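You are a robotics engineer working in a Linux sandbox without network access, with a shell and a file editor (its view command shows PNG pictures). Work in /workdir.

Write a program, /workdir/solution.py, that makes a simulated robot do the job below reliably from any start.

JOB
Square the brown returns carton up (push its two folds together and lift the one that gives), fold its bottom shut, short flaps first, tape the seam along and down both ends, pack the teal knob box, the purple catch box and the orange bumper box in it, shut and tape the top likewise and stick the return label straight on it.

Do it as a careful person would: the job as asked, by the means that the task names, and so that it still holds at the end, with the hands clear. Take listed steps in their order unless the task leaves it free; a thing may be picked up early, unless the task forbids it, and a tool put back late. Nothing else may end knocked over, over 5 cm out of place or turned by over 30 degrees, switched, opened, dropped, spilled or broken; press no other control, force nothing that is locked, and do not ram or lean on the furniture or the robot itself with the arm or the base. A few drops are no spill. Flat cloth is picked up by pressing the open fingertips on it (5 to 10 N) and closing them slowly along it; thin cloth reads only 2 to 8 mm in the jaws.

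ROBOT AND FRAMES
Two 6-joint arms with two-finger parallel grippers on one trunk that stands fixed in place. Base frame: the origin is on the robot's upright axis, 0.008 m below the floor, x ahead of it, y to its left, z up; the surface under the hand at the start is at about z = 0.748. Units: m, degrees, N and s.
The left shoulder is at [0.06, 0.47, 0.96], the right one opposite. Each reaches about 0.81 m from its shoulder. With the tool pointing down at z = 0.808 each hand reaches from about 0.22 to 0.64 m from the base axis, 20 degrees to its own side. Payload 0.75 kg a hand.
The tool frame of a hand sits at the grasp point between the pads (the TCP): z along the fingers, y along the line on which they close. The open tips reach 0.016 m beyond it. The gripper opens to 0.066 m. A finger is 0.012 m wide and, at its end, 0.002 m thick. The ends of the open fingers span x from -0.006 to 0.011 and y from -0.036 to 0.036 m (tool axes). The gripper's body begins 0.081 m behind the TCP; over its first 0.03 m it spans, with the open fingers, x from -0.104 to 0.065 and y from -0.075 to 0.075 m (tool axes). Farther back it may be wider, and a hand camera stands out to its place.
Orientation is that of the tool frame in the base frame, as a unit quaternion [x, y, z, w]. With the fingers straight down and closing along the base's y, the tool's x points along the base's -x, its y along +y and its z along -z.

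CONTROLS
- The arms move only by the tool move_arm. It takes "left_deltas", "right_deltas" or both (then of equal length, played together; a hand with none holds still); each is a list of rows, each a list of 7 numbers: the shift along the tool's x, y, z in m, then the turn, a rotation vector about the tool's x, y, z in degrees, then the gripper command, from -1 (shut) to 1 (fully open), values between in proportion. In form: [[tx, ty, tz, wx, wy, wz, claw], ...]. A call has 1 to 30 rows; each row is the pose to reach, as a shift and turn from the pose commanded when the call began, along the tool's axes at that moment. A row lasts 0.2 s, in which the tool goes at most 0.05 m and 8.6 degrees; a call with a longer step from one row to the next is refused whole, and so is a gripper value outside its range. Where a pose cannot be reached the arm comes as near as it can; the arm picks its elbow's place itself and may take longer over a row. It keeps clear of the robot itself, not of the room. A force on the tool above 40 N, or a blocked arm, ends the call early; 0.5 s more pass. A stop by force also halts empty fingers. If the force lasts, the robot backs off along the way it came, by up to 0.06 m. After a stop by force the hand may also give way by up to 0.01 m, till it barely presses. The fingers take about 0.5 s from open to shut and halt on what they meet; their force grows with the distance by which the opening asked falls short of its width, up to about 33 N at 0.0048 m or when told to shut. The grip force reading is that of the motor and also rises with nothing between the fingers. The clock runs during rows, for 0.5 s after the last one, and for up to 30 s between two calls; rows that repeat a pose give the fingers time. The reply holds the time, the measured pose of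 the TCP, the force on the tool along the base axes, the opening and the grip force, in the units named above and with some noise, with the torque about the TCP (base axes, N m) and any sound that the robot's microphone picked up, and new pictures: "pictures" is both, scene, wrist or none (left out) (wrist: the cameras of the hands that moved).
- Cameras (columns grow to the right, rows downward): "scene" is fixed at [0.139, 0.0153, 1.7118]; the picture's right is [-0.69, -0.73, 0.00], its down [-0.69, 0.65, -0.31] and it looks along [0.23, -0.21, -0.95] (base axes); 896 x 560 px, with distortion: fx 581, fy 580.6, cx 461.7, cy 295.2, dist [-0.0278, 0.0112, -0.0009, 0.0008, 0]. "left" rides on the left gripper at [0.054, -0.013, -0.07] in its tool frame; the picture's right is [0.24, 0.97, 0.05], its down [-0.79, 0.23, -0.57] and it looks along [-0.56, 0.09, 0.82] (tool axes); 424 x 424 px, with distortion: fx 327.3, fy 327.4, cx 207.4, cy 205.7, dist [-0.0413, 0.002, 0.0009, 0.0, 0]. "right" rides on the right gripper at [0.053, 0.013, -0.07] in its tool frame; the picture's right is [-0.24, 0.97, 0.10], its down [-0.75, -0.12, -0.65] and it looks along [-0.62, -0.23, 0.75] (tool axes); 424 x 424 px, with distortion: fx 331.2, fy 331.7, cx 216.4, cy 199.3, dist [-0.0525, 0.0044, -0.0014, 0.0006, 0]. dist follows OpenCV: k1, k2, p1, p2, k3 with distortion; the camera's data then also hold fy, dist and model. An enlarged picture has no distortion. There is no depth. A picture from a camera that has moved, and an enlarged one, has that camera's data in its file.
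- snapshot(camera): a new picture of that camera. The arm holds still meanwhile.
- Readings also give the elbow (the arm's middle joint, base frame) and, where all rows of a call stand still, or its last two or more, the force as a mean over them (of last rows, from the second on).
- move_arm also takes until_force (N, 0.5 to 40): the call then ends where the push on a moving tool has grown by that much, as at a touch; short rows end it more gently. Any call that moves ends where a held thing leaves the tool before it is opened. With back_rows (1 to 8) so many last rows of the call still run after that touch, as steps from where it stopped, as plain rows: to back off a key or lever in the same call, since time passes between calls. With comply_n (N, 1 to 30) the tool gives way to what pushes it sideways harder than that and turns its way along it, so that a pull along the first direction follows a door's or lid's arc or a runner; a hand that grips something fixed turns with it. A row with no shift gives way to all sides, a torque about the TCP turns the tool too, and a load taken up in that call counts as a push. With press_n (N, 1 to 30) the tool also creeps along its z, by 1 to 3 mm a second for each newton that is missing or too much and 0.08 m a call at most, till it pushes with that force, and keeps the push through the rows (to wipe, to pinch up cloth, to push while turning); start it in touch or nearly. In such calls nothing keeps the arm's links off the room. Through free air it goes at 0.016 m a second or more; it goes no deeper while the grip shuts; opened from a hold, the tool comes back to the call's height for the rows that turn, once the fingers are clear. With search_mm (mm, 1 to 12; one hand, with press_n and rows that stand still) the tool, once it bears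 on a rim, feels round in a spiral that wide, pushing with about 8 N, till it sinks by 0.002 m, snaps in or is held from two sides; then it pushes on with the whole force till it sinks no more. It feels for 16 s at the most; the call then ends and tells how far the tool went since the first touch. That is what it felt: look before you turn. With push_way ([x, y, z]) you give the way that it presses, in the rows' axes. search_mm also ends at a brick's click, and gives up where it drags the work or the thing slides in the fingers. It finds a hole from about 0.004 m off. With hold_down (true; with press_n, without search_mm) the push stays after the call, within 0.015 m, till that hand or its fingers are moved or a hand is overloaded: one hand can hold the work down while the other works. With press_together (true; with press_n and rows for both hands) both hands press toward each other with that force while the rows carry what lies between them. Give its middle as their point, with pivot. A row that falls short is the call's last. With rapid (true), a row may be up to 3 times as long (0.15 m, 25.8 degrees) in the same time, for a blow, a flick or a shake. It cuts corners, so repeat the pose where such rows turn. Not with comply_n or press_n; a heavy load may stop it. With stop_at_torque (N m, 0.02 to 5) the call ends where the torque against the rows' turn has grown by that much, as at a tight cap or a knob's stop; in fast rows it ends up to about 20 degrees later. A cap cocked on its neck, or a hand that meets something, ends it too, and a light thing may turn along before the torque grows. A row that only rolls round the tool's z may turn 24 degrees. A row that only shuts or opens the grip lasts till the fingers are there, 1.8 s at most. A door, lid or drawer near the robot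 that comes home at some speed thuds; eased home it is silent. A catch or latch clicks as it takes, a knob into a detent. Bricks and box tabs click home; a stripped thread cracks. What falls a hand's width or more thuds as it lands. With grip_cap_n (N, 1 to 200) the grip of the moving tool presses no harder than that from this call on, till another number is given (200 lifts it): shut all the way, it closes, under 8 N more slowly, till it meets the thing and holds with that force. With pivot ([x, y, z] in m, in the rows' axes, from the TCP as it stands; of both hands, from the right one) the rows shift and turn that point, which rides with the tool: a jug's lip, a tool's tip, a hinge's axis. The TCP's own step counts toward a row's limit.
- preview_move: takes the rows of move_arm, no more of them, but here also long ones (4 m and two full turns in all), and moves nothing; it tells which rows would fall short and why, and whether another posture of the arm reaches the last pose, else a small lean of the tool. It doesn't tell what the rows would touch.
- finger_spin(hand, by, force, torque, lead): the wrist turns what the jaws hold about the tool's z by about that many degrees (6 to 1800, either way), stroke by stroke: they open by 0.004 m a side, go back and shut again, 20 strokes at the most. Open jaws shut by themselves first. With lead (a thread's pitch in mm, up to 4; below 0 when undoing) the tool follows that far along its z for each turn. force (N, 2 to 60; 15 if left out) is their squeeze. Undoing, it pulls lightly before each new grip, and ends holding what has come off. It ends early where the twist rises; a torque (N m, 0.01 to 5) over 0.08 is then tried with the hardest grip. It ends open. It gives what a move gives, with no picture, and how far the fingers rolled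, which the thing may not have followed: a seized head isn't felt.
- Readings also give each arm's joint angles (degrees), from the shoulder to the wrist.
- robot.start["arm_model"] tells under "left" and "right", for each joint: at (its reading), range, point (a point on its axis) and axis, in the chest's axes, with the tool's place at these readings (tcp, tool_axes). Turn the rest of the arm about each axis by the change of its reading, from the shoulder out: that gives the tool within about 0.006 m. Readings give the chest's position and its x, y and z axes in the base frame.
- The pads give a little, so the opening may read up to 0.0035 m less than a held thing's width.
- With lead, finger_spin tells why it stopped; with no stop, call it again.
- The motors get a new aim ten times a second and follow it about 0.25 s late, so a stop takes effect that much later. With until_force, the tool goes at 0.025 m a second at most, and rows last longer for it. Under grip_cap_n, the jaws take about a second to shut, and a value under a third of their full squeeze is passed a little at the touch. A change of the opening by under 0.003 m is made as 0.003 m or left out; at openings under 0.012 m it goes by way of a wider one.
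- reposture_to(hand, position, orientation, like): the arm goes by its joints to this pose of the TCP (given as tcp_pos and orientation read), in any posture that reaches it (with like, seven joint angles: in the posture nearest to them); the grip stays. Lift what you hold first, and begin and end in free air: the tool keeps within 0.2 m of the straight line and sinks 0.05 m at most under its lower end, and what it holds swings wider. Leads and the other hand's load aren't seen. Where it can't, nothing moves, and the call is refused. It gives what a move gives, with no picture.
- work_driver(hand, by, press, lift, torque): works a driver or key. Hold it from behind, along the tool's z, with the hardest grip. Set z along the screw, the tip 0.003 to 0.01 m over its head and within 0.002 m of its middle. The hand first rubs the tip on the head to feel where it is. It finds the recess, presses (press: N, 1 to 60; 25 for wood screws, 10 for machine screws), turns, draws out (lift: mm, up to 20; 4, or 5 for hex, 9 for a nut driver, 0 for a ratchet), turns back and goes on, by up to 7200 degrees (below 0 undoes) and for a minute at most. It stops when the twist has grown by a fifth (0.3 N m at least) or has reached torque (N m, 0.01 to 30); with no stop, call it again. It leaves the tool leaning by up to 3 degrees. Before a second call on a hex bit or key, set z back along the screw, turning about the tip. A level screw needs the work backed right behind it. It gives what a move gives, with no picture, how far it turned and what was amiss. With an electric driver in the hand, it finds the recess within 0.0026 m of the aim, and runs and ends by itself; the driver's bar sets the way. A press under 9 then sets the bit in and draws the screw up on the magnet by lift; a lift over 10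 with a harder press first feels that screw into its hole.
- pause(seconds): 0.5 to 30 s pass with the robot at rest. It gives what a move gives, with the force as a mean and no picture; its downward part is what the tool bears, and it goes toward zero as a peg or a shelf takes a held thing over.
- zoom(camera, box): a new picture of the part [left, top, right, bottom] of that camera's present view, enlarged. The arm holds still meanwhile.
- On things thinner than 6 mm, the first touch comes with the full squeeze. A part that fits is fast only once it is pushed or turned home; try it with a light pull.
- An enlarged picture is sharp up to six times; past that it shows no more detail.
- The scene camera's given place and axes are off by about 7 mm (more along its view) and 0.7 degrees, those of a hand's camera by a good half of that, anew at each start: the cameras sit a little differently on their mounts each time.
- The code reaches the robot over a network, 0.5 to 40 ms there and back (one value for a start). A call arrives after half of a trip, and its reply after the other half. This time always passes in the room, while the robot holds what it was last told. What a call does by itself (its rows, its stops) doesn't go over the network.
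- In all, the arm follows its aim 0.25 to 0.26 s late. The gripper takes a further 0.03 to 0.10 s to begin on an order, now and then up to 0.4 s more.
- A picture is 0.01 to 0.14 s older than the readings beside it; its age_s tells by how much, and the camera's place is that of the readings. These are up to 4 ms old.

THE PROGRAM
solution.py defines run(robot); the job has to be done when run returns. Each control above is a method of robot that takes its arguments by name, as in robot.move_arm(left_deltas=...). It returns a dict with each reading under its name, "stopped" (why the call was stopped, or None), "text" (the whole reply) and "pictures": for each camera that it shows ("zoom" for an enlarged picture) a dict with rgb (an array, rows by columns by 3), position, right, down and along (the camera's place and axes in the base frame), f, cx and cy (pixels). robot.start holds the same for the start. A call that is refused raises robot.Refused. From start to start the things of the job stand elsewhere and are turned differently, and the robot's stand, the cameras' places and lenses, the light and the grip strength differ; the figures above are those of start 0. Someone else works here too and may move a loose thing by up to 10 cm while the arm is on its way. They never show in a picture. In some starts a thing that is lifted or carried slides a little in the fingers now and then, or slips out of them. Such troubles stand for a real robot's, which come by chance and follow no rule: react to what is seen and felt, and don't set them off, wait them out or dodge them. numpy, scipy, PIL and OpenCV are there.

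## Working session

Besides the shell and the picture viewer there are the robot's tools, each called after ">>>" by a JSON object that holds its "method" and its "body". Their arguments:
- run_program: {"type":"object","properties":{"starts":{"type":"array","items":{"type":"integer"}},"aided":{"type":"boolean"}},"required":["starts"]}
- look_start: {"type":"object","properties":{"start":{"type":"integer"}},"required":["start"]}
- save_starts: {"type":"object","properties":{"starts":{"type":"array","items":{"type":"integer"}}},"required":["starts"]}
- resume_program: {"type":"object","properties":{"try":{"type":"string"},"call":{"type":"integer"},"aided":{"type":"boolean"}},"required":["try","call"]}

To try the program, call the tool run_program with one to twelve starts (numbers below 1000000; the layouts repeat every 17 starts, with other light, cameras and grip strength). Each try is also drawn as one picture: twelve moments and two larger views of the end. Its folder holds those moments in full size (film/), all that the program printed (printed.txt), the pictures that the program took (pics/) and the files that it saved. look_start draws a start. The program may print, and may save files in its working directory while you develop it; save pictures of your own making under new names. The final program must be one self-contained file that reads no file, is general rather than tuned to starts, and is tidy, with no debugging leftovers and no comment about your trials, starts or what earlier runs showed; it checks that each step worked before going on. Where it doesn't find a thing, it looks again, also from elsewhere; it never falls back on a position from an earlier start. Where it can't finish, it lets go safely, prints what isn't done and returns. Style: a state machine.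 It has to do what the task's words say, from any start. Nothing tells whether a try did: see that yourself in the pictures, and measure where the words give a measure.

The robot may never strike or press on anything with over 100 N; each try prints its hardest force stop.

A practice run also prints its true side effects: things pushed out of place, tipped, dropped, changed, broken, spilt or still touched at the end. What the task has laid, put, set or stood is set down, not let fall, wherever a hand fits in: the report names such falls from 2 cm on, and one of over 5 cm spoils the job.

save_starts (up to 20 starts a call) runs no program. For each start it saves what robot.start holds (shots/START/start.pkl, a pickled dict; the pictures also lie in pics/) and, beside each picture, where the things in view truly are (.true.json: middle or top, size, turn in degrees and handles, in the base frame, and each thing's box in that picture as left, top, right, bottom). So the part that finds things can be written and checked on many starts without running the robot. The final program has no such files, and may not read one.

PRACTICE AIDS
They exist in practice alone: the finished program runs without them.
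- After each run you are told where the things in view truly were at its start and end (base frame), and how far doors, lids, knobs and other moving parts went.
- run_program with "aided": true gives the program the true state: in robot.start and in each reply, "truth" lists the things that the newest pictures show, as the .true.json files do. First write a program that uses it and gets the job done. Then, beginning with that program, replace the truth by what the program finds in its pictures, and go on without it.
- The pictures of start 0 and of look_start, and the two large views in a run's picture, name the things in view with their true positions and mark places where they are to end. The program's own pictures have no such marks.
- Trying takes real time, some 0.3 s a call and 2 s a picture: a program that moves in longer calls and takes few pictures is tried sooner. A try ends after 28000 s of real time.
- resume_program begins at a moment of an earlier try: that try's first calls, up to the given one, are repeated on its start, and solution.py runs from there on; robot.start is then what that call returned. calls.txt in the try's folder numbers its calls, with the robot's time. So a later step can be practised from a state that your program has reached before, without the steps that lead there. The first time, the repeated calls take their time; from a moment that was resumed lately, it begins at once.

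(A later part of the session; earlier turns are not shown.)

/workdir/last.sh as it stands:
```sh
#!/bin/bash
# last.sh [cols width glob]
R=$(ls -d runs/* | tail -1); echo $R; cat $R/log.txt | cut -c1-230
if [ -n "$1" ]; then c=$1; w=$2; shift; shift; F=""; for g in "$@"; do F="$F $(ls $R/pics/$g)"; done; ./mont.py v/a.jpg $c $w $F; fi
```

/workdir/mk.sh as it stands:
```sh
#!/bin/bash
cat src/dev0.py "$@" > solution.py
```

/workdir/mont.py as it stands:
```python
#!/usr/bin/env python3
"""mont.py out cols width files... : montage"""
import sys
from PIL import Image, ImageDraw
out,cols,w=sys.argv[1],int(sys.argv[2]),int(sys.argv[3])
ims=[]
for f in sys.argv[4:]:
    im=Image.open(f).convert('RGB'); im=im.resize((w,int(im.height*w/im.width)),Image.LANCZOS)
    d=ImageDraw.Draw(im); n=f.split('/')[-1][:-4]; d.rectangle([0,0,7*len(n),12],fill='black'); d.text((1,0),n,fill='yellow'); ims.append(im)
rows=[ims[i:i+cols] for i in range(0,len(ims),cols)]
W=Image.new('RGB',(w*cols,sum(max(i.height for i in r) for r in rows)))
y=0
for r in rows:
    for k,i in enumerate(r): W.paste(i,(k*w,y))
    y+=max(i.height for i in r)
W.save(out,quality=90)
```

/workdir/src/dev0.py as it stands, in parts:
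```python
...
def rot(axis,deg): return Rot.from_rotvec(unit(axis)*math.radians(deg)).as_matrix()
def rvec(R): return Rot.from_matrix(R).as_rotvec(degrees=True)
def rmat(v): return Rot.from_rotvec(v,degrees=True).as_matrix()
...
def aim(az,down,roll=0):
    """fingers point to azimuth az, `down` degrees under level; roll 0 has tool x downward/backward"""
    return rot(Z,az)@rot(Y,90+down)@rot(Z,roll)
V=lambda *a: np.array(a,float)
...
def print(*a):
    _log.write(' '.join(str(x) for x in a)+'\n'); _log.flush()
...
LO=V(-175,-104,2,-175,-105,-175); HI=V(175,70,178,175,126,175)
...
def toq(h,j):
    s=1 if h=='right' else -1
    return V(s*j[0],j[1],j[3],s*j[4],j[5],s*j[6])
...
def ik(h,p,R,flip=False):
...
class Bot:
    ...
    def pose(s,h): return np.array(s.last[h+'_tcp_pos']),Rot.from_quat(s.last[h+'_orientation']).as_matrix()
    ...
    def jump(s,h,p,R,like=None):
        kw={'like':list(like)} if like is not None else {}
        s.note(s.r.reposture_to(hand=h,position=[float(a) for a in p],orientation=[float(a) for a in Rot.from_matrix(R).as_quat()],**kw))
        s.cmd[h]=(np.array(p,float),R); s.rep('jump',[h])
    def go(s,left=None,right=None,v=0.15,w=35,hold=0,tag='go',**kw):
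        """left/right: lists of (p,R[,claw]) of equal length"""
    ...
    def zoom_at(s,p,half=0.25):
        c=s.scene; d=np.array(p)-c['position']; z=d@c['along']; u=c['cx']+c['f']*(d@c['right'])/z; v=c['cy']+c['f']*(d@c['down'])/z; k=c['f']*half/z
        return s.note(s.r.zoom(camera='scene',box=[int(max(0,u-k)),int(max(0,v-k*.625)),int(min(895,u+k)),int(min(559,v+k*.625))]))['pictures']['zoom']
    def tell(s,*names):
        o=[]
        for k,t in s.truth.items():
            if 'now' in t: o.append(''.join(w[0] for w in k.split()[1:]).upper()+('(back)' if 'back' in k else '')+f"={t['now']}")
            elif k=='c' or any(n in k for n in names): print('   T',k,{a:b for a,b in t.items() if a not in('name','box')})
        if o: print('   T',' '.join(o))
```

View /workdir/v/a.jpg

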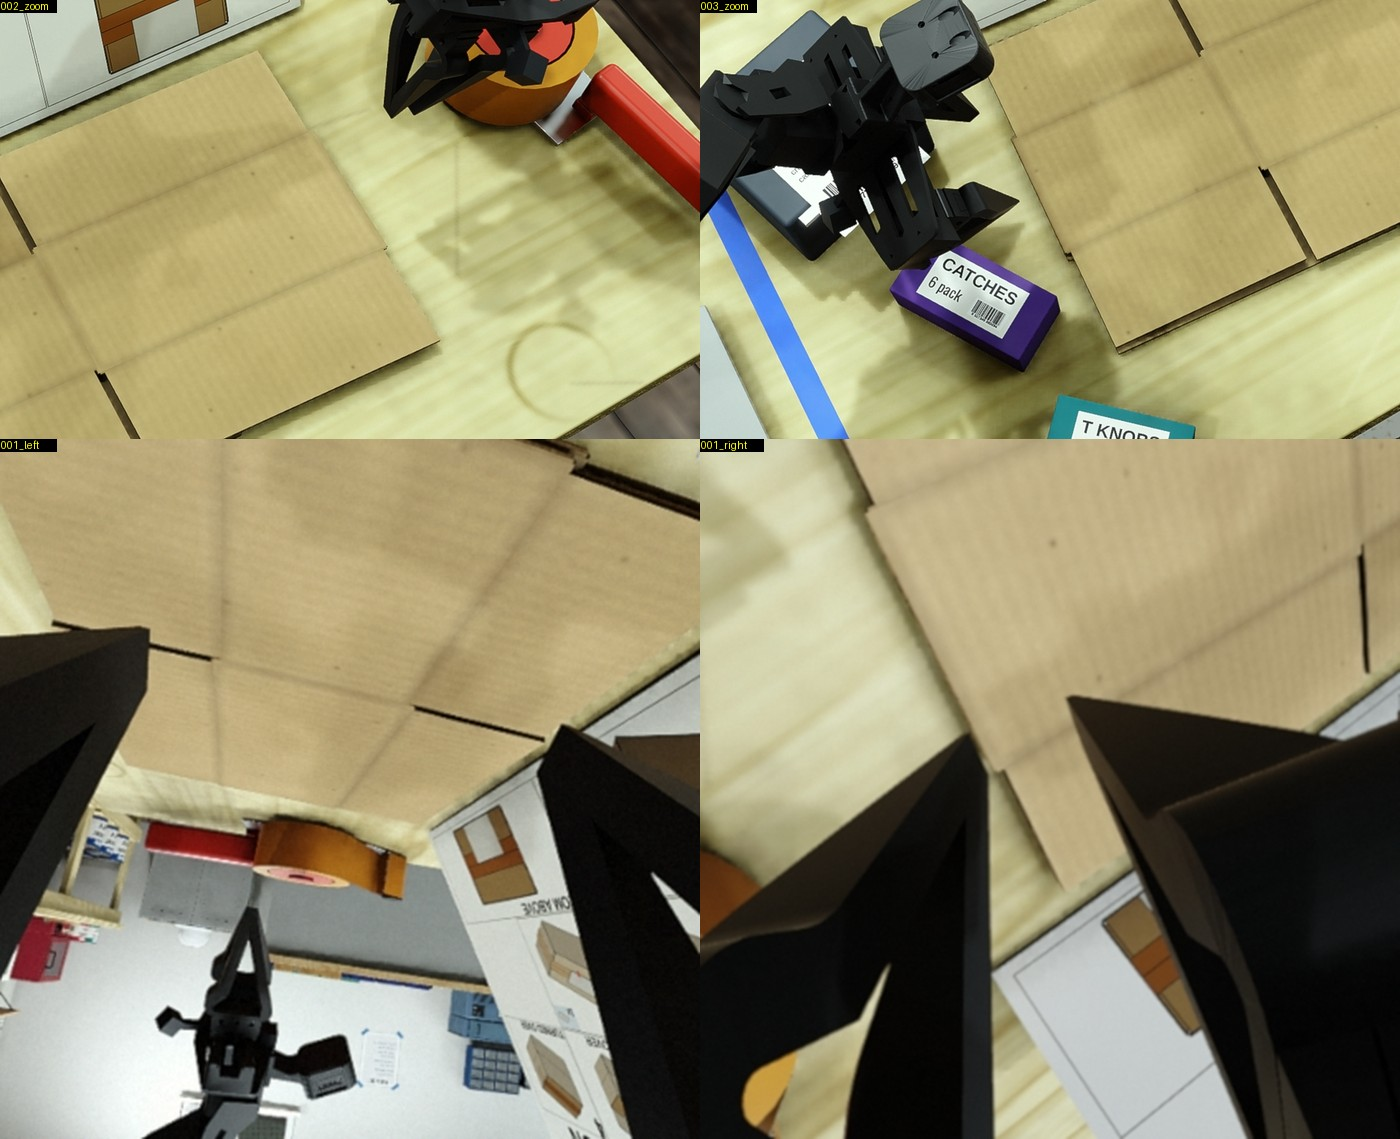

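```bash
cd /workdir; cat > exp/e2.py <<'EOF'
def run(robot):
    b=Bot(robot); b.scene=robot.start['pictures']['scene']; zt=0.743
    Rb=aim(38-180+180,90); Rb=aim(38,90)
    b.go(left=[(V(0.381,0.179,zt+0.1),Rb,1),(V(0.381,0.179,zt+0.025),Rb,1)],hold=1)
    b.go(left=(None,None,-1),hold=3,grip_cap_n=12)
    b.go(left=[(V(0.381,0.179,zt+0.1),Rb),(V(0.345,0.275,zt+0.1),aim(0,90)),(V(0.345,0.275,zt+0.026),aim(0,90))],hold=1)
    b.go(left=(None,None,1),hold=2,grip_cap_n=200)
    c=V(0.443,0.002,zt); u=rot(Z,-88)@X; m=c+0.075*u
    b.go(left=(V(0.345,0.275,zt+0.15),aim(0,90)),right=(m+0.06*Z,aim(0,90),1))
    b.go(right=(m+0.015*Z,aim(0,90),1),v=0.05,hold=2)
    sh=V(-0.08,-0.03,0)
    b.go(right=(m+0.015*Z+sh,aim(0,90),1),v=0.08,hold=1)
    b.go(right=(m+0.1*Z+sh,aim(0,90),1))
    b.go(right=(V(0.36,-0.31,zt+0.12),aim(92,60,90),-0.4),pictures='scene'); b.tell('gun','box')
    t=b.truth['c']; c=V(*t['centre'][:2],zt); az=t['yaw']; u=rot(Z,az)@X; A=c-0.11*u; C=c+0.26*u; B=c+0.11*u
    RL=aim(az,40,0); RR=aim(az+180,60,90)
    tl=lambda p: p-0.016*RL[:,2]
    tr=lambda p,R=RR: p-0.016*R[:,2]
    b.go(left=(tl(A-0.02*u+0.08*Z),RL,1),right=(tr(C+0.02*u+0.08*Z),RR,-0.4))
    b.go(left=(tl(A-0.015*u+0.006*Z),RL,1),right=(tr(C+0.02*u+0.002*Z),RR,-0.4),v=0.06,hold=2)
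    b.go(left=(tl(A-0.002*u+0.006*Z),RL,1),right=(tr(C-0.008*u+0.002*Z),RR,-0.4),v=0.03,hold=2,pictures='both'); b.tell()
    b.zoom_at(m+sh,0.3)
    for ths in ([5,10,15,20],[30,40,50],[60,70,80,90]):
        b.go(right=[(tr(B+0.15*(math.cos(math.radians(t))*u+math.sin(math.radians(t))*Z)-0.01*u-0.005*Z),RR) for t in ths],v=0.05,hold=1,pictures='wrist')
        b.zoom_at(m+sh,0.3); b.tell()
    p,R=b.cmd['right']
    b.go(right=(p+0.1*u+0.05*Z,RR),v=0.05,hold=3)
    b.zoom_at(m+sh,0.3); b.tell()
    robot.pause(seconds=5)
    b.zoom_at(m+sh,0.3); b.tell()
EOF
./mk.sh exp/e2.py
```

```text
(no output)
```

>>> {"method": "run_program", "body": {"starts": [2], "aided": true}}

```text
start 2: the program ran to its end; ended at 44 s after 23 calls; force stops 1, the hardest at 44 N; side effects: w carton left is still touched; picture: runs/005_start2/film.png
truly, at the start (base frame, m): brown returns carton middle [0.443, 0.002, 0.745], turned -88.0 degrees; teal knob box middle [0.247, 0.131, 0.761], turned -127.0 degrees; brown returns carton inside top [0.398, 0.0, 0.822], turned -88.0 degrees; purple catch box middle [0.381, 0.179, 0.76], turned -142.0 degrees; orange bumper box middle [0.232, 0.265, 0.758], turned 21.0 degrees; return label middle [0.503, 0.23, 0.818], turned -66.0 degrees; door panel middle [0.395, 0.372, 0.758], turned 7.0 degrees; brown returns carton back bottom flap middle [0.359, -0.151, 0.754], turned to 0.0 degrees (shut 90.0, open 0.0); label feeder middle [0.527, 0.24, 0.781], turned -66.0 degrees; press-in hinge middle [0.521, 0.408, 0.779], turned -41.0 degrees; brown returns carton front bottom flap middle [0.354, -0.001, 0.745], turned to 0.0 degrees (shut 90.0, open 0.0); brown returns carton back wall middle [0.448, -0.148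, 0.754], turned to 178.0 degrees (shut 90.0, open 0.0); brown returns carton left bottom flap middle [0.357, 0.034, 0.752], turned to 0.0 degrees (shut 90.0, open 0.0); door panel middle [0.252, 0.357, 0.758], turned 10.0 degrees; plain stile middle [0.342, 0.469, 0.753], turned -172.0 degrees; brown returns carton left wall middle [0.441, 0.037, 0.752], turned to 2.0 degrees (shut 90.0, open 0.0)
truly, at the end (base frame, m): brown returns carton middle [0.379, -0.023, 0.745], turned -90.0 degrees; teal knob box middle [0.247, 0.131, 0.761], turned -127.0 degrees; brown returns carton inside top [0.334, -0.024, 0.822], turned -90.0 degrees; purple catch box middle [0.345, 0.277, 0.76], turned -180.0 degrees; orange bumper box middle [0.232, 0.265, 0.758], turned 21.0 degrees; return label middle [0.503, 0.23, 0.818], turned -66.0 degrees; brown returns carton left wall middle [0.379, 0.012, 0.752], turned to 2.0 degrees (shut 90.0, open 0.0); brown returns carton left bottom flap middle [0.294, 0.011, 0.752], turned to 0.0 degrees (shut 90.0, open 0.0); brown returns carton left top flap middle [0.464, 0.012, 0.752], turned to 0.0 degrees (shut 90.0, open 0.0); brown returns carton front bottom flap middle [0.29, -0.024, 0.745], turned to 0.0 degrees (shut 90.0, open 0.0); brown returns carton front top flap middle [0.468, -0.023, 0.745], turned to 0.0 degrees (shut 90.0, open 0.0); brown returns carton back wall middle [0.38, -0.173, 0.754], turned to 178.0 degrees (shut 90.0, open 0.0); label feeder middle [0.527, 0.24, 0.781], turned -66.0 degrees; brown returns carton back top flap middle [0.468, -0.173, 0.754], turned to 0.0 degrees (shut 90.0, open 0.0); brown returns carton back bottom flap middle [0.291, -0.174, 0.754], turned to 0.0 degrees (shut 90.0, open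 0.0); red tape gun middle [0.47, -0.429, 0.772], turned 14.0 degrees
truly, parts that move: brown returns carton back bottom flap turns from 90 (shut) to 0 (open) degrees: 0 at the start, 0 to 0 on the way, 0 at the end; brown returns carton front bottom flap turns from 90 (shut) to 0 (open) degrees: 0 at the start, 0 to 0 on the way, 0 at the end; brown returns carton back wall turns from 90 (shut) to 0 (open) degrees: 178 at the start, 178 to 178 on the way, 178 at the end; brown returns carton left bottom flap turns from 90 (shut) to 0 (open) degrees: 0 at the start, 0 to 0 on the way, 0 at the end; brown returns carton left wall turns from 90 (shut) to 0 (open) degrees: 2 at the start, 2 to 2 on the way, 2 at the end; brown returns carton left top flap turns from 90 (shut) to 0 (open) degrees: 0 at the start, 0 to 0 on the way, 0 at the end; brown returns carton front top flap turns from 90 (shut) to 0 (open) degrees: 0 at the start, 0 to 0 on the way, 0 at the end; brown returns carton back top flap turns from 90 (shut) to 0 (open) degrees: 0 at the start, 0 to 0 on the way, 0 at the end
```

```bash
cd /workdir; ./last.sh 3 600 '*_zoom.png'
```

```text
runs/005_start2
3.0 go l p[0.384 0.178 0.774] e[ 3.  -1.   5.7] r[-0.4 -0.6 -0.1] F[0.9, -1.2, 3.3] w0.066 q[42, 33, 0, 100, 0, 46, 80]
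5.1 go l p[0.384 0.179 0.773] e[ 2.8 -0.4  5.2] r[-0.2 -0.7 -0.2] F[0.9, -1.1, 3.7] w0.0497 q[42, 33, 0, 100, 0, 46, 80]
8.2 go l p[0.348 0.275 0.773] e[ 3.2 -0.2  4.3] r[-0.3 -0.6  0.1] F[0.9, -0.1, 6.7] w0.0497 q[34, 22, 0, 122, 0, 36, 34]
10.4 go l p[0.348 0.275 0.773] e[3.4 0.1 4.3] r[-0.1 -0.7  0.2] F[0.7, -1.1, -0.3] w0.0658 q[34, 22, 0, 122, 0, 36, 35]
12.5 go l p[0.342 0.278 0.885] e[-2.6  3.4 -7.7] r[0.8 0.5 0.2] F[0.7, -0.2, -6.4] w0.0658 q[34, 7, 0, 117, 0, 57, 35]
12.5 go r p[ 0.443 -0.073  0.806] e[-2.5 -0.1  3.2] r[-0.2  0.3 -0.2] F[-8.2, -8.9, 0.5] w0.066 q[46, 51, 0, 59, 0, 71, 46]
14.4 go r p[ 0.448 -0.068  0.772] e[ 2.1  5.1 14.2] r[ 0.7 -0.5  0.3] F[-9.0, -9.5, 13.8] w0.0651 q[46, 54, 0, 58, 0, 67, 46]
16.3 go r p[ 0.385 -0.1    0.773] e[19.5  3.2 15. ] r[ 1.7 -1.9  0.3] F[10.4, 7.4, 12.8] w0.0655 q[49, 41, 0, 85, 0, 51, 49]
17.5 go r p[ 0.365 -0.108  0.835] e[-0.8 -4.6 -8.3] r[-1.   0.8 -0. ] F[0.2, 0.6, -5.2] w0.066 q[50, 33, 0, 85, 0, 63, 50]
19.4 go r p[ 0.365 -0.307  0.861] e[ 5.5  3.1 -1.7] r[ 0.3  0.3 -0.3] F[7.4, 1.5, -4.0] w0.0193 q[12, 9, 0, 126, 42, 48, -20]
   T c {'centre': [0.377, -0.03, 0.745], 'size': [0.22, 0.101, 0.004], 'yaw': -88.0, 'tilt': 0, 'foot_top_z': [0.743, 0.747]}
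   T teal knob box {'centre': [0.247, 0.131, 0.761], 'size': [0.091, 0.052, 0.036], 'yaw': -127.0, 'tilt': 0, 'foot_top_z': [0.743, 0.78]}
   T purple catch box {'centre': [0.345, 0.277, 0.76], 'size': [0.101, 0.05, 0.034], 'yaw': -180.0, 'tilt': 0, 'foot_top_z': [0.743, 0.778]}
   T orange bumper box {'centre': [0.232, 0.265, 0.758], 'size': [0.081, 0.045, 0.03], 'yaw': 21.0, 'tilt': 0, 'foot_top_z': [0.743, 0.773]}
   T red tape gun {'centre': [0.47, -0.429, 0.772], 'size': [0.307, 0.125, 0.058], 'yaw': 14.0, 'tilt': 0, 'foot_top_z': [0.743, 0.801], 'handles': [[0.383, -0.469, 0.772]]}
   T BW(back)=178.0 BBF(back)=-0.0 BTF(back)=0.0 FBF=0.0
22.9 go l p[0.37  0.112 0.833] e[-2.2 -0.6 -0.8] r[ 0.6 -0.2 -0. ] F[-6.1, 2.9, 3.5] w0.0658 q[34, 26, 0, 116, 87, 38, -128]
22.9 go r p[ 0.384 -0.315  0.838] e[-3.3  3.3  1.5] r[ 0.7  0.2 -0.1] F[-6.2, -0.6, 2.6] w0.0193 q[9, 15, 0, 124, 44, 47, -25]
25.3 go l p[0.373 0.109 0.761] e[1.1 1.8 1.8] r[ 0.7 -0.3  0. ] F[-4.4, 3.8, 5.0] w0.0658 q[34, 39, 0, 114, 99, 38, -144]
25.3 go r p[ 0.386 -0.315  0.763] e[-0.9  2.8  4.6] r[ 0.9  0.  -0.2] F[-7.1, -4.3, 14.3] w0.0191 q[9, 28, 0, 124, 55, 38, -40]
26.9 go l p[0.373 0.098 0.761] e[0.8 3.7 2.1] r[ 0.3 -0.2 -0. ] F[3.0, -3.6, -3.6] w0.0658 q[36, 39, 0, 112, 100, 38, -142]
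26.9 go r p[ 0.387 -0.314  0.764] e[  1.  -24.4   4.9] r[ 0.7  1.4 -3.1] F[0.1, 0.0, -0.3] w0.0193 q[9, 27, 0, 124, 56, 38, -37]
   !! {'stopped': 'stopped in row 6 (right hand): the force on the tool passed its limit at 44 N (the readings are from after the stop); the commanded pose is now the measured one', 'stops so far': '1, the hardest at 44 N', 'stopp
   T c {'centre': [0.377, -0.03, 0.745], 'size': [0.22, 0.101, 0.004], 'yaw': -88.0, 'tilt': 0, 'foot_top_z': [0.743, 0.747]}
   T LW=2.0 RW=2.0 LBF=0.0 LTF=0.0 RBF=0.0 BW(back)=178.0 FBF=0.0 FTF=0.0 BTF(back)=0.0
29.4 go r p[ 0.381 -0.281  0.797] e[-4.4 -2.3 -6.6] r[-0.5  0.7 -0.2] F[0.1, -1.0, -6.7] w0.0193 q[15, 22, 0, 123, 50, 40, -27]
   !! {'stops so far': '1, the hardest at 44 N'}
   T c {'centre': [0.379, -0.023, 0.745], 'size': [0.22, 0.101, 0.004], 'yaw': -90.0, 'tilt': 0, 'foot_top_z': [0.743, 0.747]}
   T LW=2.0 RW=2.0 BW(back)=178.0 LBF=0.0 RBF=-0.0 RTF=-0.0 LTF=0.0 BBF(back)=0.0 BTF(back)=0.0 FBF=0.0
32.0 go r p[ 0.38  -0.237  0.858] e[-4.  -2.5 -9.3] r[-0.6  0.8 -0.1] F[1.2, 0.6, -7.4] w0.0193 q[22, 14, 0, 118, 41, 45, -9]
   !! {'stops so far': '1, the hardest at 44 N'}
   T c {'centre': [0.379, -0.023, 0.745], 'size': [0.22, 0.101, 0.004], 'yaw': -90.0, 'tilt': 0, 'foot_top_z': [0.743, 0.747]}
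   T LW=2.0 LBF=0.0 BW(back)=178.0 LTF=0.0 FBF=0.0 BBF(back)=0.0 BTF(back)=0.0 FTF=0.0
35.2 go r p[ 0.377 -0.141  0.901] e[-3.4 -3.5 -0.9] r[-0.5 -0.2  0.1] F[-5.8, -5.7, -0.7] w0.0193 q[36, 16, 0, 106, 35, 46, 12]
   !! {'stops so far': '1, the hardest at 44 N'}
   T c {'centre': [0.379, -0.023, 0.745], 'size': [0.22, 0.101, 0.004], 'yaw': -90.0, 'tilt': 0, 'foot_top_z': [0.743, 0.747]}
   T LW=2.0 LBF=0.0 LTF=0.0 FBF=0.0 BW(back)=178.0 FTF=0.0 BBF(back)=0.0 BTF(back)=0.0
38.7 go r p[ 0.385 -0.237  0.946] e[ 0.6  0.7 -6.4] r[-0.3  0.3 -0.1] F[8.1, 4.9, -2.4] w0.0193 q[22, 5, 0, 111, 34, 57, 3]
   !! {'stops so far': '1, the hardest at 44 N'}
   T c {'centre': [0.379, -0.023, 0.745], 'size': [0.22, 0.101, 0.004], 'yaw': -90.0, 'tilt': 0, 'foot_top_z': [0.743, 0.747]}
   T LW=2.0 LBF=0.0 LTF=0.0 FBF=0.0 FTF=0.0 BW(back)=178.0 BTF(back)=0.0 BBF(back)=0.0
   T c {'centre': [0.379, -0.023, 0.745], 'size': [0.22, 0.101, 0.004], 'yaw': -90.0, 'tilt': 0, 'foot_top_z': [0.743, 0.747]}
   T LW=2.0 LBF=0.0 LTF=0.0 FBF=0.0 FTF=0.0 BW(back)=178.0 BTF(back)=0.0 BBF(back)=0.0
```

View /workdir/v/a.jpg

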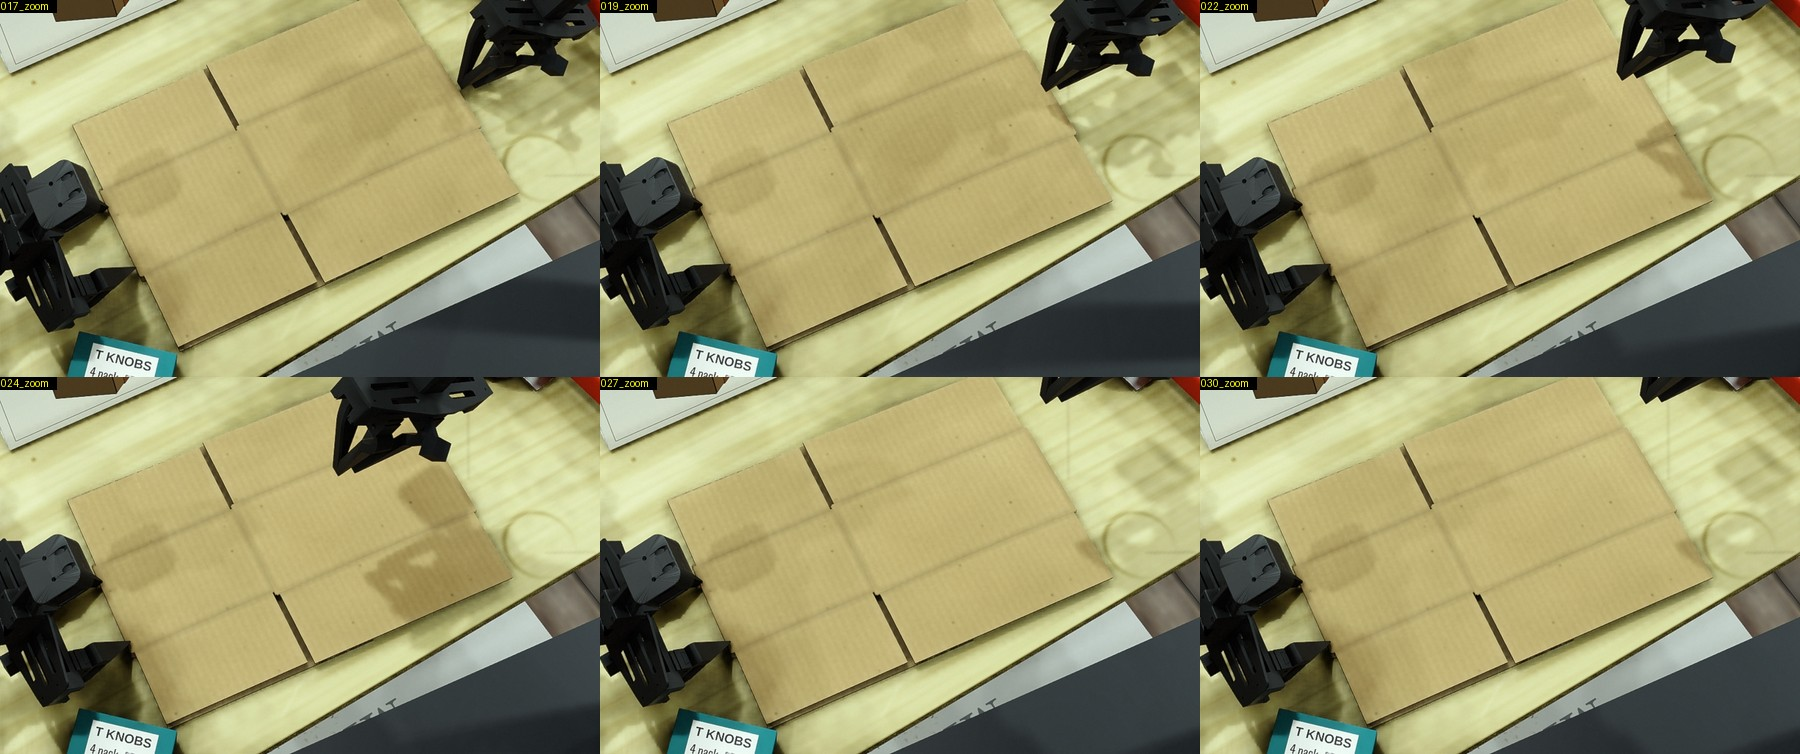

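```bash
cd /workdir; cat > exp/e3.py <<'EOF'
def run(robot):
    b=Bot(robot); b.scene=robot.start['pictures']['scene']; rng=np.random.default_rng(0); D=[]; shots=[]
    b.rep=lambda *a:None
    b.jump('left',V(0.3,0.55,1.1),aim(0,90)); b.jump('right',V(0.15,-0.8,1.1),aim(-70,90))
    r=robot.snapshot(camera='scene'); shots.append(('scene',None,r['pictures']['scene'],r['truth']))
    for y in (0.2,-0.1,-0.35): shots.append(('scene',None,b.zoom_at(V(0.45,y,0.75),0.36),None))
    for h,s in (('right',-1),('left',1)):
        p=V(0.38,s*0.25,1.0); R=aim(-s*30,80); b.jump(h,p,R)
        for i in range(70):
            while True:
                k=[0.12,0.03,0.008,0.003,0.03][i%5]
                p2=p+rng.normal(size=3)*k; R2=rmat(rng.normal(size=3)*k*200)@R; q=ik(h,p2,R2)
                if q is not None and (q>LO+15).all() and (q<HI-10).all() and q[4]>25 and q[2]>35 and 0.27<p2[0]<0.43 and -0.1<s*p2[1]<0.4 and 0.88<p2[2]<1.08 and R2[2,2]<-0.6 and abs(q[5])<130: break
            p,R=p2,R2; q0=toq(h,b.last[h+'_joint angles']); c0=b.cmd[h]; hold=int(rng.integers(0,2))*3
            r=b.go(**{h:(p,R)},hold=hold,**({'pictures':'wrist'} if i%5==0 else {}))
            D.append(dict(h=h,q0=q0,c0=c0,c=(p,R),qc=q,q=toq(h,r[h+'_joint angles']),pose=b.pose(h),hold=hold,F=r[h+'_force'],M=r[h+'_moment'],keys=[k for k in r if 'reach' in k]))
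            if i%5==0: shots.append((h,{k:v for k,v in r.items() if k!='pictures'},r['pictures'][h],r['truth']))
        b.jump(h,V(0.15,s*0.8,1.1),aim(s*70,90))
    pickle.dump((D,shots),open('id.pkl','wb'))
EOF
./mk.sh exp/e3.py
```

```text
(no output)
```

>>> {"method": "run_program", "body": {"starts": [8], "aided": true}}

```text
start 8: the program ran to its end; ended at 205 s after 150 calls; force stops 0; side effects: none; picture: runs/006_start8/film.png
truly, at the start (base frame, m): brown returns carton middle [0.425, -0.079, 0.751], turned -82.0 degrees; teal knob box middle [0.298, 0.101, 0.768], turned -127.0 degrees; brown returns carton inside top [0.381, -0.084, 0.828], turned -82.0 degrees; purple catch box middle [0.426, 0.172, 0.767], turned 122.0 degrees; orange bumper box middle [0.327, 0.226, 0.765], turned 44.0 degrees; return label middle [0.551, 0.173, 0.824], turned -88.0 degrees; brown returns carton left bottom flap middle [0.336, -0.055, 0.757], turned to 0.0 degrees (shut 90.0, open 0.0); brown returns carton front bottom flap middle [0.337, -0.09, 0.751], turned to 0.0 degrees (shut 90.0, open 0.0); brown returns carton left wall middle [0.421, -0.044, 0.757], turned to 2.0 degrees (shut 90.0, open 0.0); brown returns carton back bottom flap middle [0.357, -0.239, 0.76], turned to 0.0 degrees (shut 90.0, open 0.0); door panel middle [0.325, 0.322, 0.764], turned -1.0 degrees; brown returns carton back wall middle [0.445, -0.227, 0.76], turned to 178.0 degrees (shut 90.0, open 0.0); brown returns carton left top flap middle [0.505, -0.033, 0.757], turned to 0.0 degrees (shut 90.0, open 0.0); door panel middle [0.472, 0.317, 0.764], turned 8.0 degrees; brown returns carton front top flap middle [0.513, -0.067, 0.751], turned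 to 0.0 degrees (shut 90.0, open 0.0); label feeder middle [0.577, 0.174, 0.787], turned -88.0 degrees
truly, at the end (base frame, m): brown returns carton middle [0.425, -0.079, 0.751], turned -82.0 degrees; teal knob box middle [0.298, 0.101, 0.768], turned -127.0 degrees; brown returns carton inside top [0.381, -0.084, 0.828], turned -82.0 degrees; purple catch box middle [0.426, 0.172, 0.767], turned 122.0 degrees; orange bumper box middle [0.327, 0.226, 0.765], turned 44.0 degrees; return label middle [0.551, 0.173, 0.824], turned -88.0 degrees; locking bar middle [0.287, 0.696, 0.758], turned -86.0 degrees
truly, parts that move: brown returns carton left bottom flap turns from 90 (shut) to 0 (open) degrees: 0 at the start, 0 to 0 on the way, 0 at the end; brown returns carton front bottom flap turns from 90 (shut) to 0 (open) degrees: 0 at the start, 0 to 0 on the way, 0 at the end; brown returns carton left wall turns from 90 (shut) to 0 (open) degrees: 2 at the start, 2 to 2 on the way, 2 at the end; brown returns carton back bottom flap turns from 90 (shut) to 0 (open) degrees: 0 at the start, 0 to 0 on the way, 0 at the end; brown returns carton back wall turns from 90 (shut) to 0 (open) degrees: 178 at the start, 178 to 178 on the way, 178 at the end; brown returns carton left top flap turns from 90 (shut) to 0 (open) degrees: 0 at the start, 0 to 0 on the way, 0 at the end; brown returns carton front top flap turns from 90 (shut) to 0 (open) degrees: 0 at the start, 0 to 0 on the way, 0 at the end; brown returns carton back top flap turns from 90 (shut) to 0 (open) degrees: 0 at the start, 0 to 0 on the way, 0 at the end
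```

```bash
cd /workdir; R=$(ls -d runs/* | tail -1); ls $R; cd src; python3 -c "
from dev0 import *
from builtins import print
D,S=pickle.load(open('../$R/id.pkl','rb'))
for d in D[:30]+D[70:80]: print(d['hold'],np.round(d['qc']-d['q0'],1),np.round(d['q']-d['qc'],2),d['keys'])
"
```

```text
calls.txt
film
film.png
id.pkl
log.txt
pics
printed.txt
solution.py
3 [ -2.3  -8.7  -3.   -1.9  -1.4 -11.2] [-0.12  0.91  1.08  0.02  0.05 -0.36] []
3 [-0.9  4.3  0.2 -8.3 -2.6 15.2] [ 0.13  0.19  0.35  0.25  0.14 -0.12] []
0 [-1.  -1.3  2.2 -0.9 -1.8 -1.1] [-0.01  1.32  0.01  0.53  0.27 -0.13] []
0 [ 0.4 -0.7 -0.4 -0.1 -0.   0.4] [-0.07  0.75  0.61 -0.08 -0.15  0.15] []
3 [ -0.8  -9.4  13.   -3.9 -10.2   3.8] [ 0.26  1.4  -0.06 -0.03  0.36 -0.05] []
0 [-19.8   6.7   3.5  60.2  18.4 -49.5] [ 0.45  0.09 -0.4  -0.73 -0.45  0.56] []
0 [  0.  -10.    9.    4.1   6.5 -11.5] [ 0.18  1.11 -0.09 -0.49 -0.34  0.23] []
3 [-2.4  0.6  1.3  0.6  2.2 -4.9] [ 0.4   0.02 -0.1  -0.54 -0.65  0.36] []
3 [ 0.4 -0.7  0.3  0.7 -0.8  0.6] [-0.22  0.71 -0.04 -0.47  0.31 -0.48] []
3 [ -4.    3.7   4.9   8.8  -9.4 -15.4] [ 0.32  0.3  -0.2  -0.58  0.11  0.24] []
0 [ 31.5   9.7 -17.9 -56.7 -14.2  78.9] [-0.03  0.    0.9   0.25 -0.03  0.03] []
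0 [ 3.4  2.9  0.9 -5.2 -2.2 14.9] [ 0.13  0.31 -0.3   0.36  0.65  0.02] []
0 [ 0.9  2.7 -1.6 -3.2  1.7  2.8] [-0.17  0.09  0.73  0.29 -0.09 -0.08] []
0 [ 1.2  0.  -0.8 -1.1 -0.6  0.6] [-0.01  0.19  0.66  0.16  0.21 -0.05] []
3 [ -2.3   5.1  -8.7   7.3  -0.1 -10. ] [ 0.21 -0.06  0.83 -0.1   0.14  0.26] []
3 [ 25.5  12.3 -42.3 -15.   33.3  49. ] [ 0.19  0.28  0.71  0.35 -0.01 -0.15] []
0 [  1.8 -17.   18.5  -5.1 -10.4  13.6] [-0.01  1.63 -0.31  0.56  0.81 -0.32] []
3 [-0.6 -8.  10.4 -0.6 -7.   0.7] [ 0.27  1.16  0.09  0.29  0.52 -0.26] []
0 [-0.4  0.1 -2.2  1.3  1.  -0.4] [ 0.39  0.1   0.88 -0.16  0.03  0.23] []
0 [ -2.8   3.2 -12.4   4.5  12.2 -12.4] [ 0.3   0.07  0.94 -0.2  -0.18  0.28] []
0 [ -4.9  15.1   2.2  -0.6 -35.3  -2.5] [ 0.16  0.46  0.37  0.23  0.81 -0.2 ] []
3 [  5.1   2.3   0.7 -34.8  -9.8  24.9] [ 0.    0.26  0.22  0.67  0.31 -0.52] []
3 [-0.1 -0.   0.1 -0.4 -0.5  1. ] [ 0.12  0.31  0.1   0.06  0.31 -0.13] []
0 [-0.6 -0.8  0.3 -0.7 -0.5  0.3] [ 0.15  0.78 -0.18  0.65  0.52 -0.6 ] []
0 [-2.9  1.5 -6.7  4.8  3.5 -7.9] [-0.09  0.41  0.73  0.41 -0.16 -0.31] []
3 [-5.1 -4.6 -6.1 23.2 14.8 19.9] [ 0.19  1.98  0.31 -0.    0.64 -0.12] []
0 [ -0.3 -11.2   9.9   0.3  -6.1  -2.9] [ 0.29  1.97 -0.4  -0.21  0.61  0.19] []
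0 [-0.4 -4.6  2.8  2.3 -1.8 -2.5] [ 0.25  1.92 -0.15 -0.06  0.51  0.3 ] []
3 [ 0.  -3.   2.3 -1.1 -1.6  1.1] [-0.02  1.69 -0.1   0.27  0.3   0.04] []
3 [  0.3 -10.9  11.8  -4.1  -7.2   6.1] [ 0.14  1.67 -0.43  0.38  0.93 -0.09] []
0 [  7.1 -14.   35.4 -25.8 -36.1  12.9] [-0.61  0.97 -0.24  1.42  0.62 -1.13] []
0 [ -8.3   5.2  -4.   21.1  -2.  -31.9] [ 0.01  0.1   0.72  0.02  0.27 -0.02] []
0 [ 2.7 -4.3  3.  -7.7 -2.4  5.4] [-0.25  1.07  0.17  0.5  -0.05 -0.22] []
3 [-0.4 -1.   0.9  0.2 -2.   0. ] [-0.03  0.86  0.2   0.28  0.1  -0.24] []
3 [  8.   11.5 -14.2 -10.2  16.6   4.7] [-0.22  0.33  0.74  0.12 -0.23 -0.13] []
0 [-33.2  16.8 -30.6  62.7  27.4 -57.3] [ 0.06 -0.02  1.23 -0.55 -0.65 -0.01] []
0 [  4.8  -3.    4.4  -2.  -14.8   0.8] [-0.03  1.67  0.04 -0.06  0.55 -0.04] []
3 [ 1.1 -1.1 -2.6 -1.9  2.9  6.3] [ 0.02  1.    1.06 -0.09 -0.39  0.13] []
3 [ 0.5 -1.6 -0.2 -1.   0.7 -0. ] [-0.12  1.6   0.47  0.06 -0.49  0.  ] []
0 [-2.2  6.5 -7.7 -0.4 -1.8 -1.9] [ 0.22  0.26  0.86 -0.33  0.18  0.66] []
```

```bash
cd /workdir/src; cat > ../exp/fric.py <<'EOF'
from dev0 import *
from builtins import print
D,S=pickle.load(open('../runs/006_start8/id.pkl','rb'))
def load(q):
    F=rot(Y,q[1]+q[2]-90); A=F@rot(X,q[3]); d=(A@rot(Y,q[4]))[:,0]; up=math.sin(math.radians(q[1]+UA))
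    t=np.cross(d,-Z)
    return V(0,up+0.6*F[0,0]+0.15*d[0],0.6*F[0,0]+0.15*d[0],0.15*t@F[:,0],0.15*t@A[:,1],0)
for hh in (['right'],['left'],['right','left']):
  for j in range(6):
    A=[];y=[]
    for d in D:
        if d['h'] not in hh: continue
        p0,R0=d['c0'];p,R=d['c']; qa=ik(d['h'],p+(p0-p)*0.2,R@rmat(rvec(R.T@R0)*.2)); dq=d['qc']-d['q0']
        if abs(dq[j])<2 or np.sign(d['qc'][j]-qa[j])!=np.sign(dq[j]): continue
        s=np.sign(dq[j]); t=load(d['qc'])[j]
        A.append([t,-s,-s*abs(t)]); y.append(d['q'][j]-d['qc'][j])
    A=np.array(A);y=np.array(y); c=np.linalg.lstsq(A,y,rcond=None)[0]; print(hh,j,c,len(y),np.round(np.std(y-A@c),2))
EOF
PYTHONPATH=. python3 ../exp/fric.py; cd ..; ./mont.py v/a.jpg 7 260 $(ls runs/006_start8/pics/*_right.png | tail -14) $(ls runs/006_start8/pics/*_left.png | tail -14)
```

```text
Traceback (most recent call last):
  File "/workdir/src/../exp/fric.py", line 1, in <module>
    from dev0 import *
  File "/workdir/src/dev0.py", line 2, in <module>
    import numpy as np, cv2
ModuleNotFoundError: No module named 'cv2'
```

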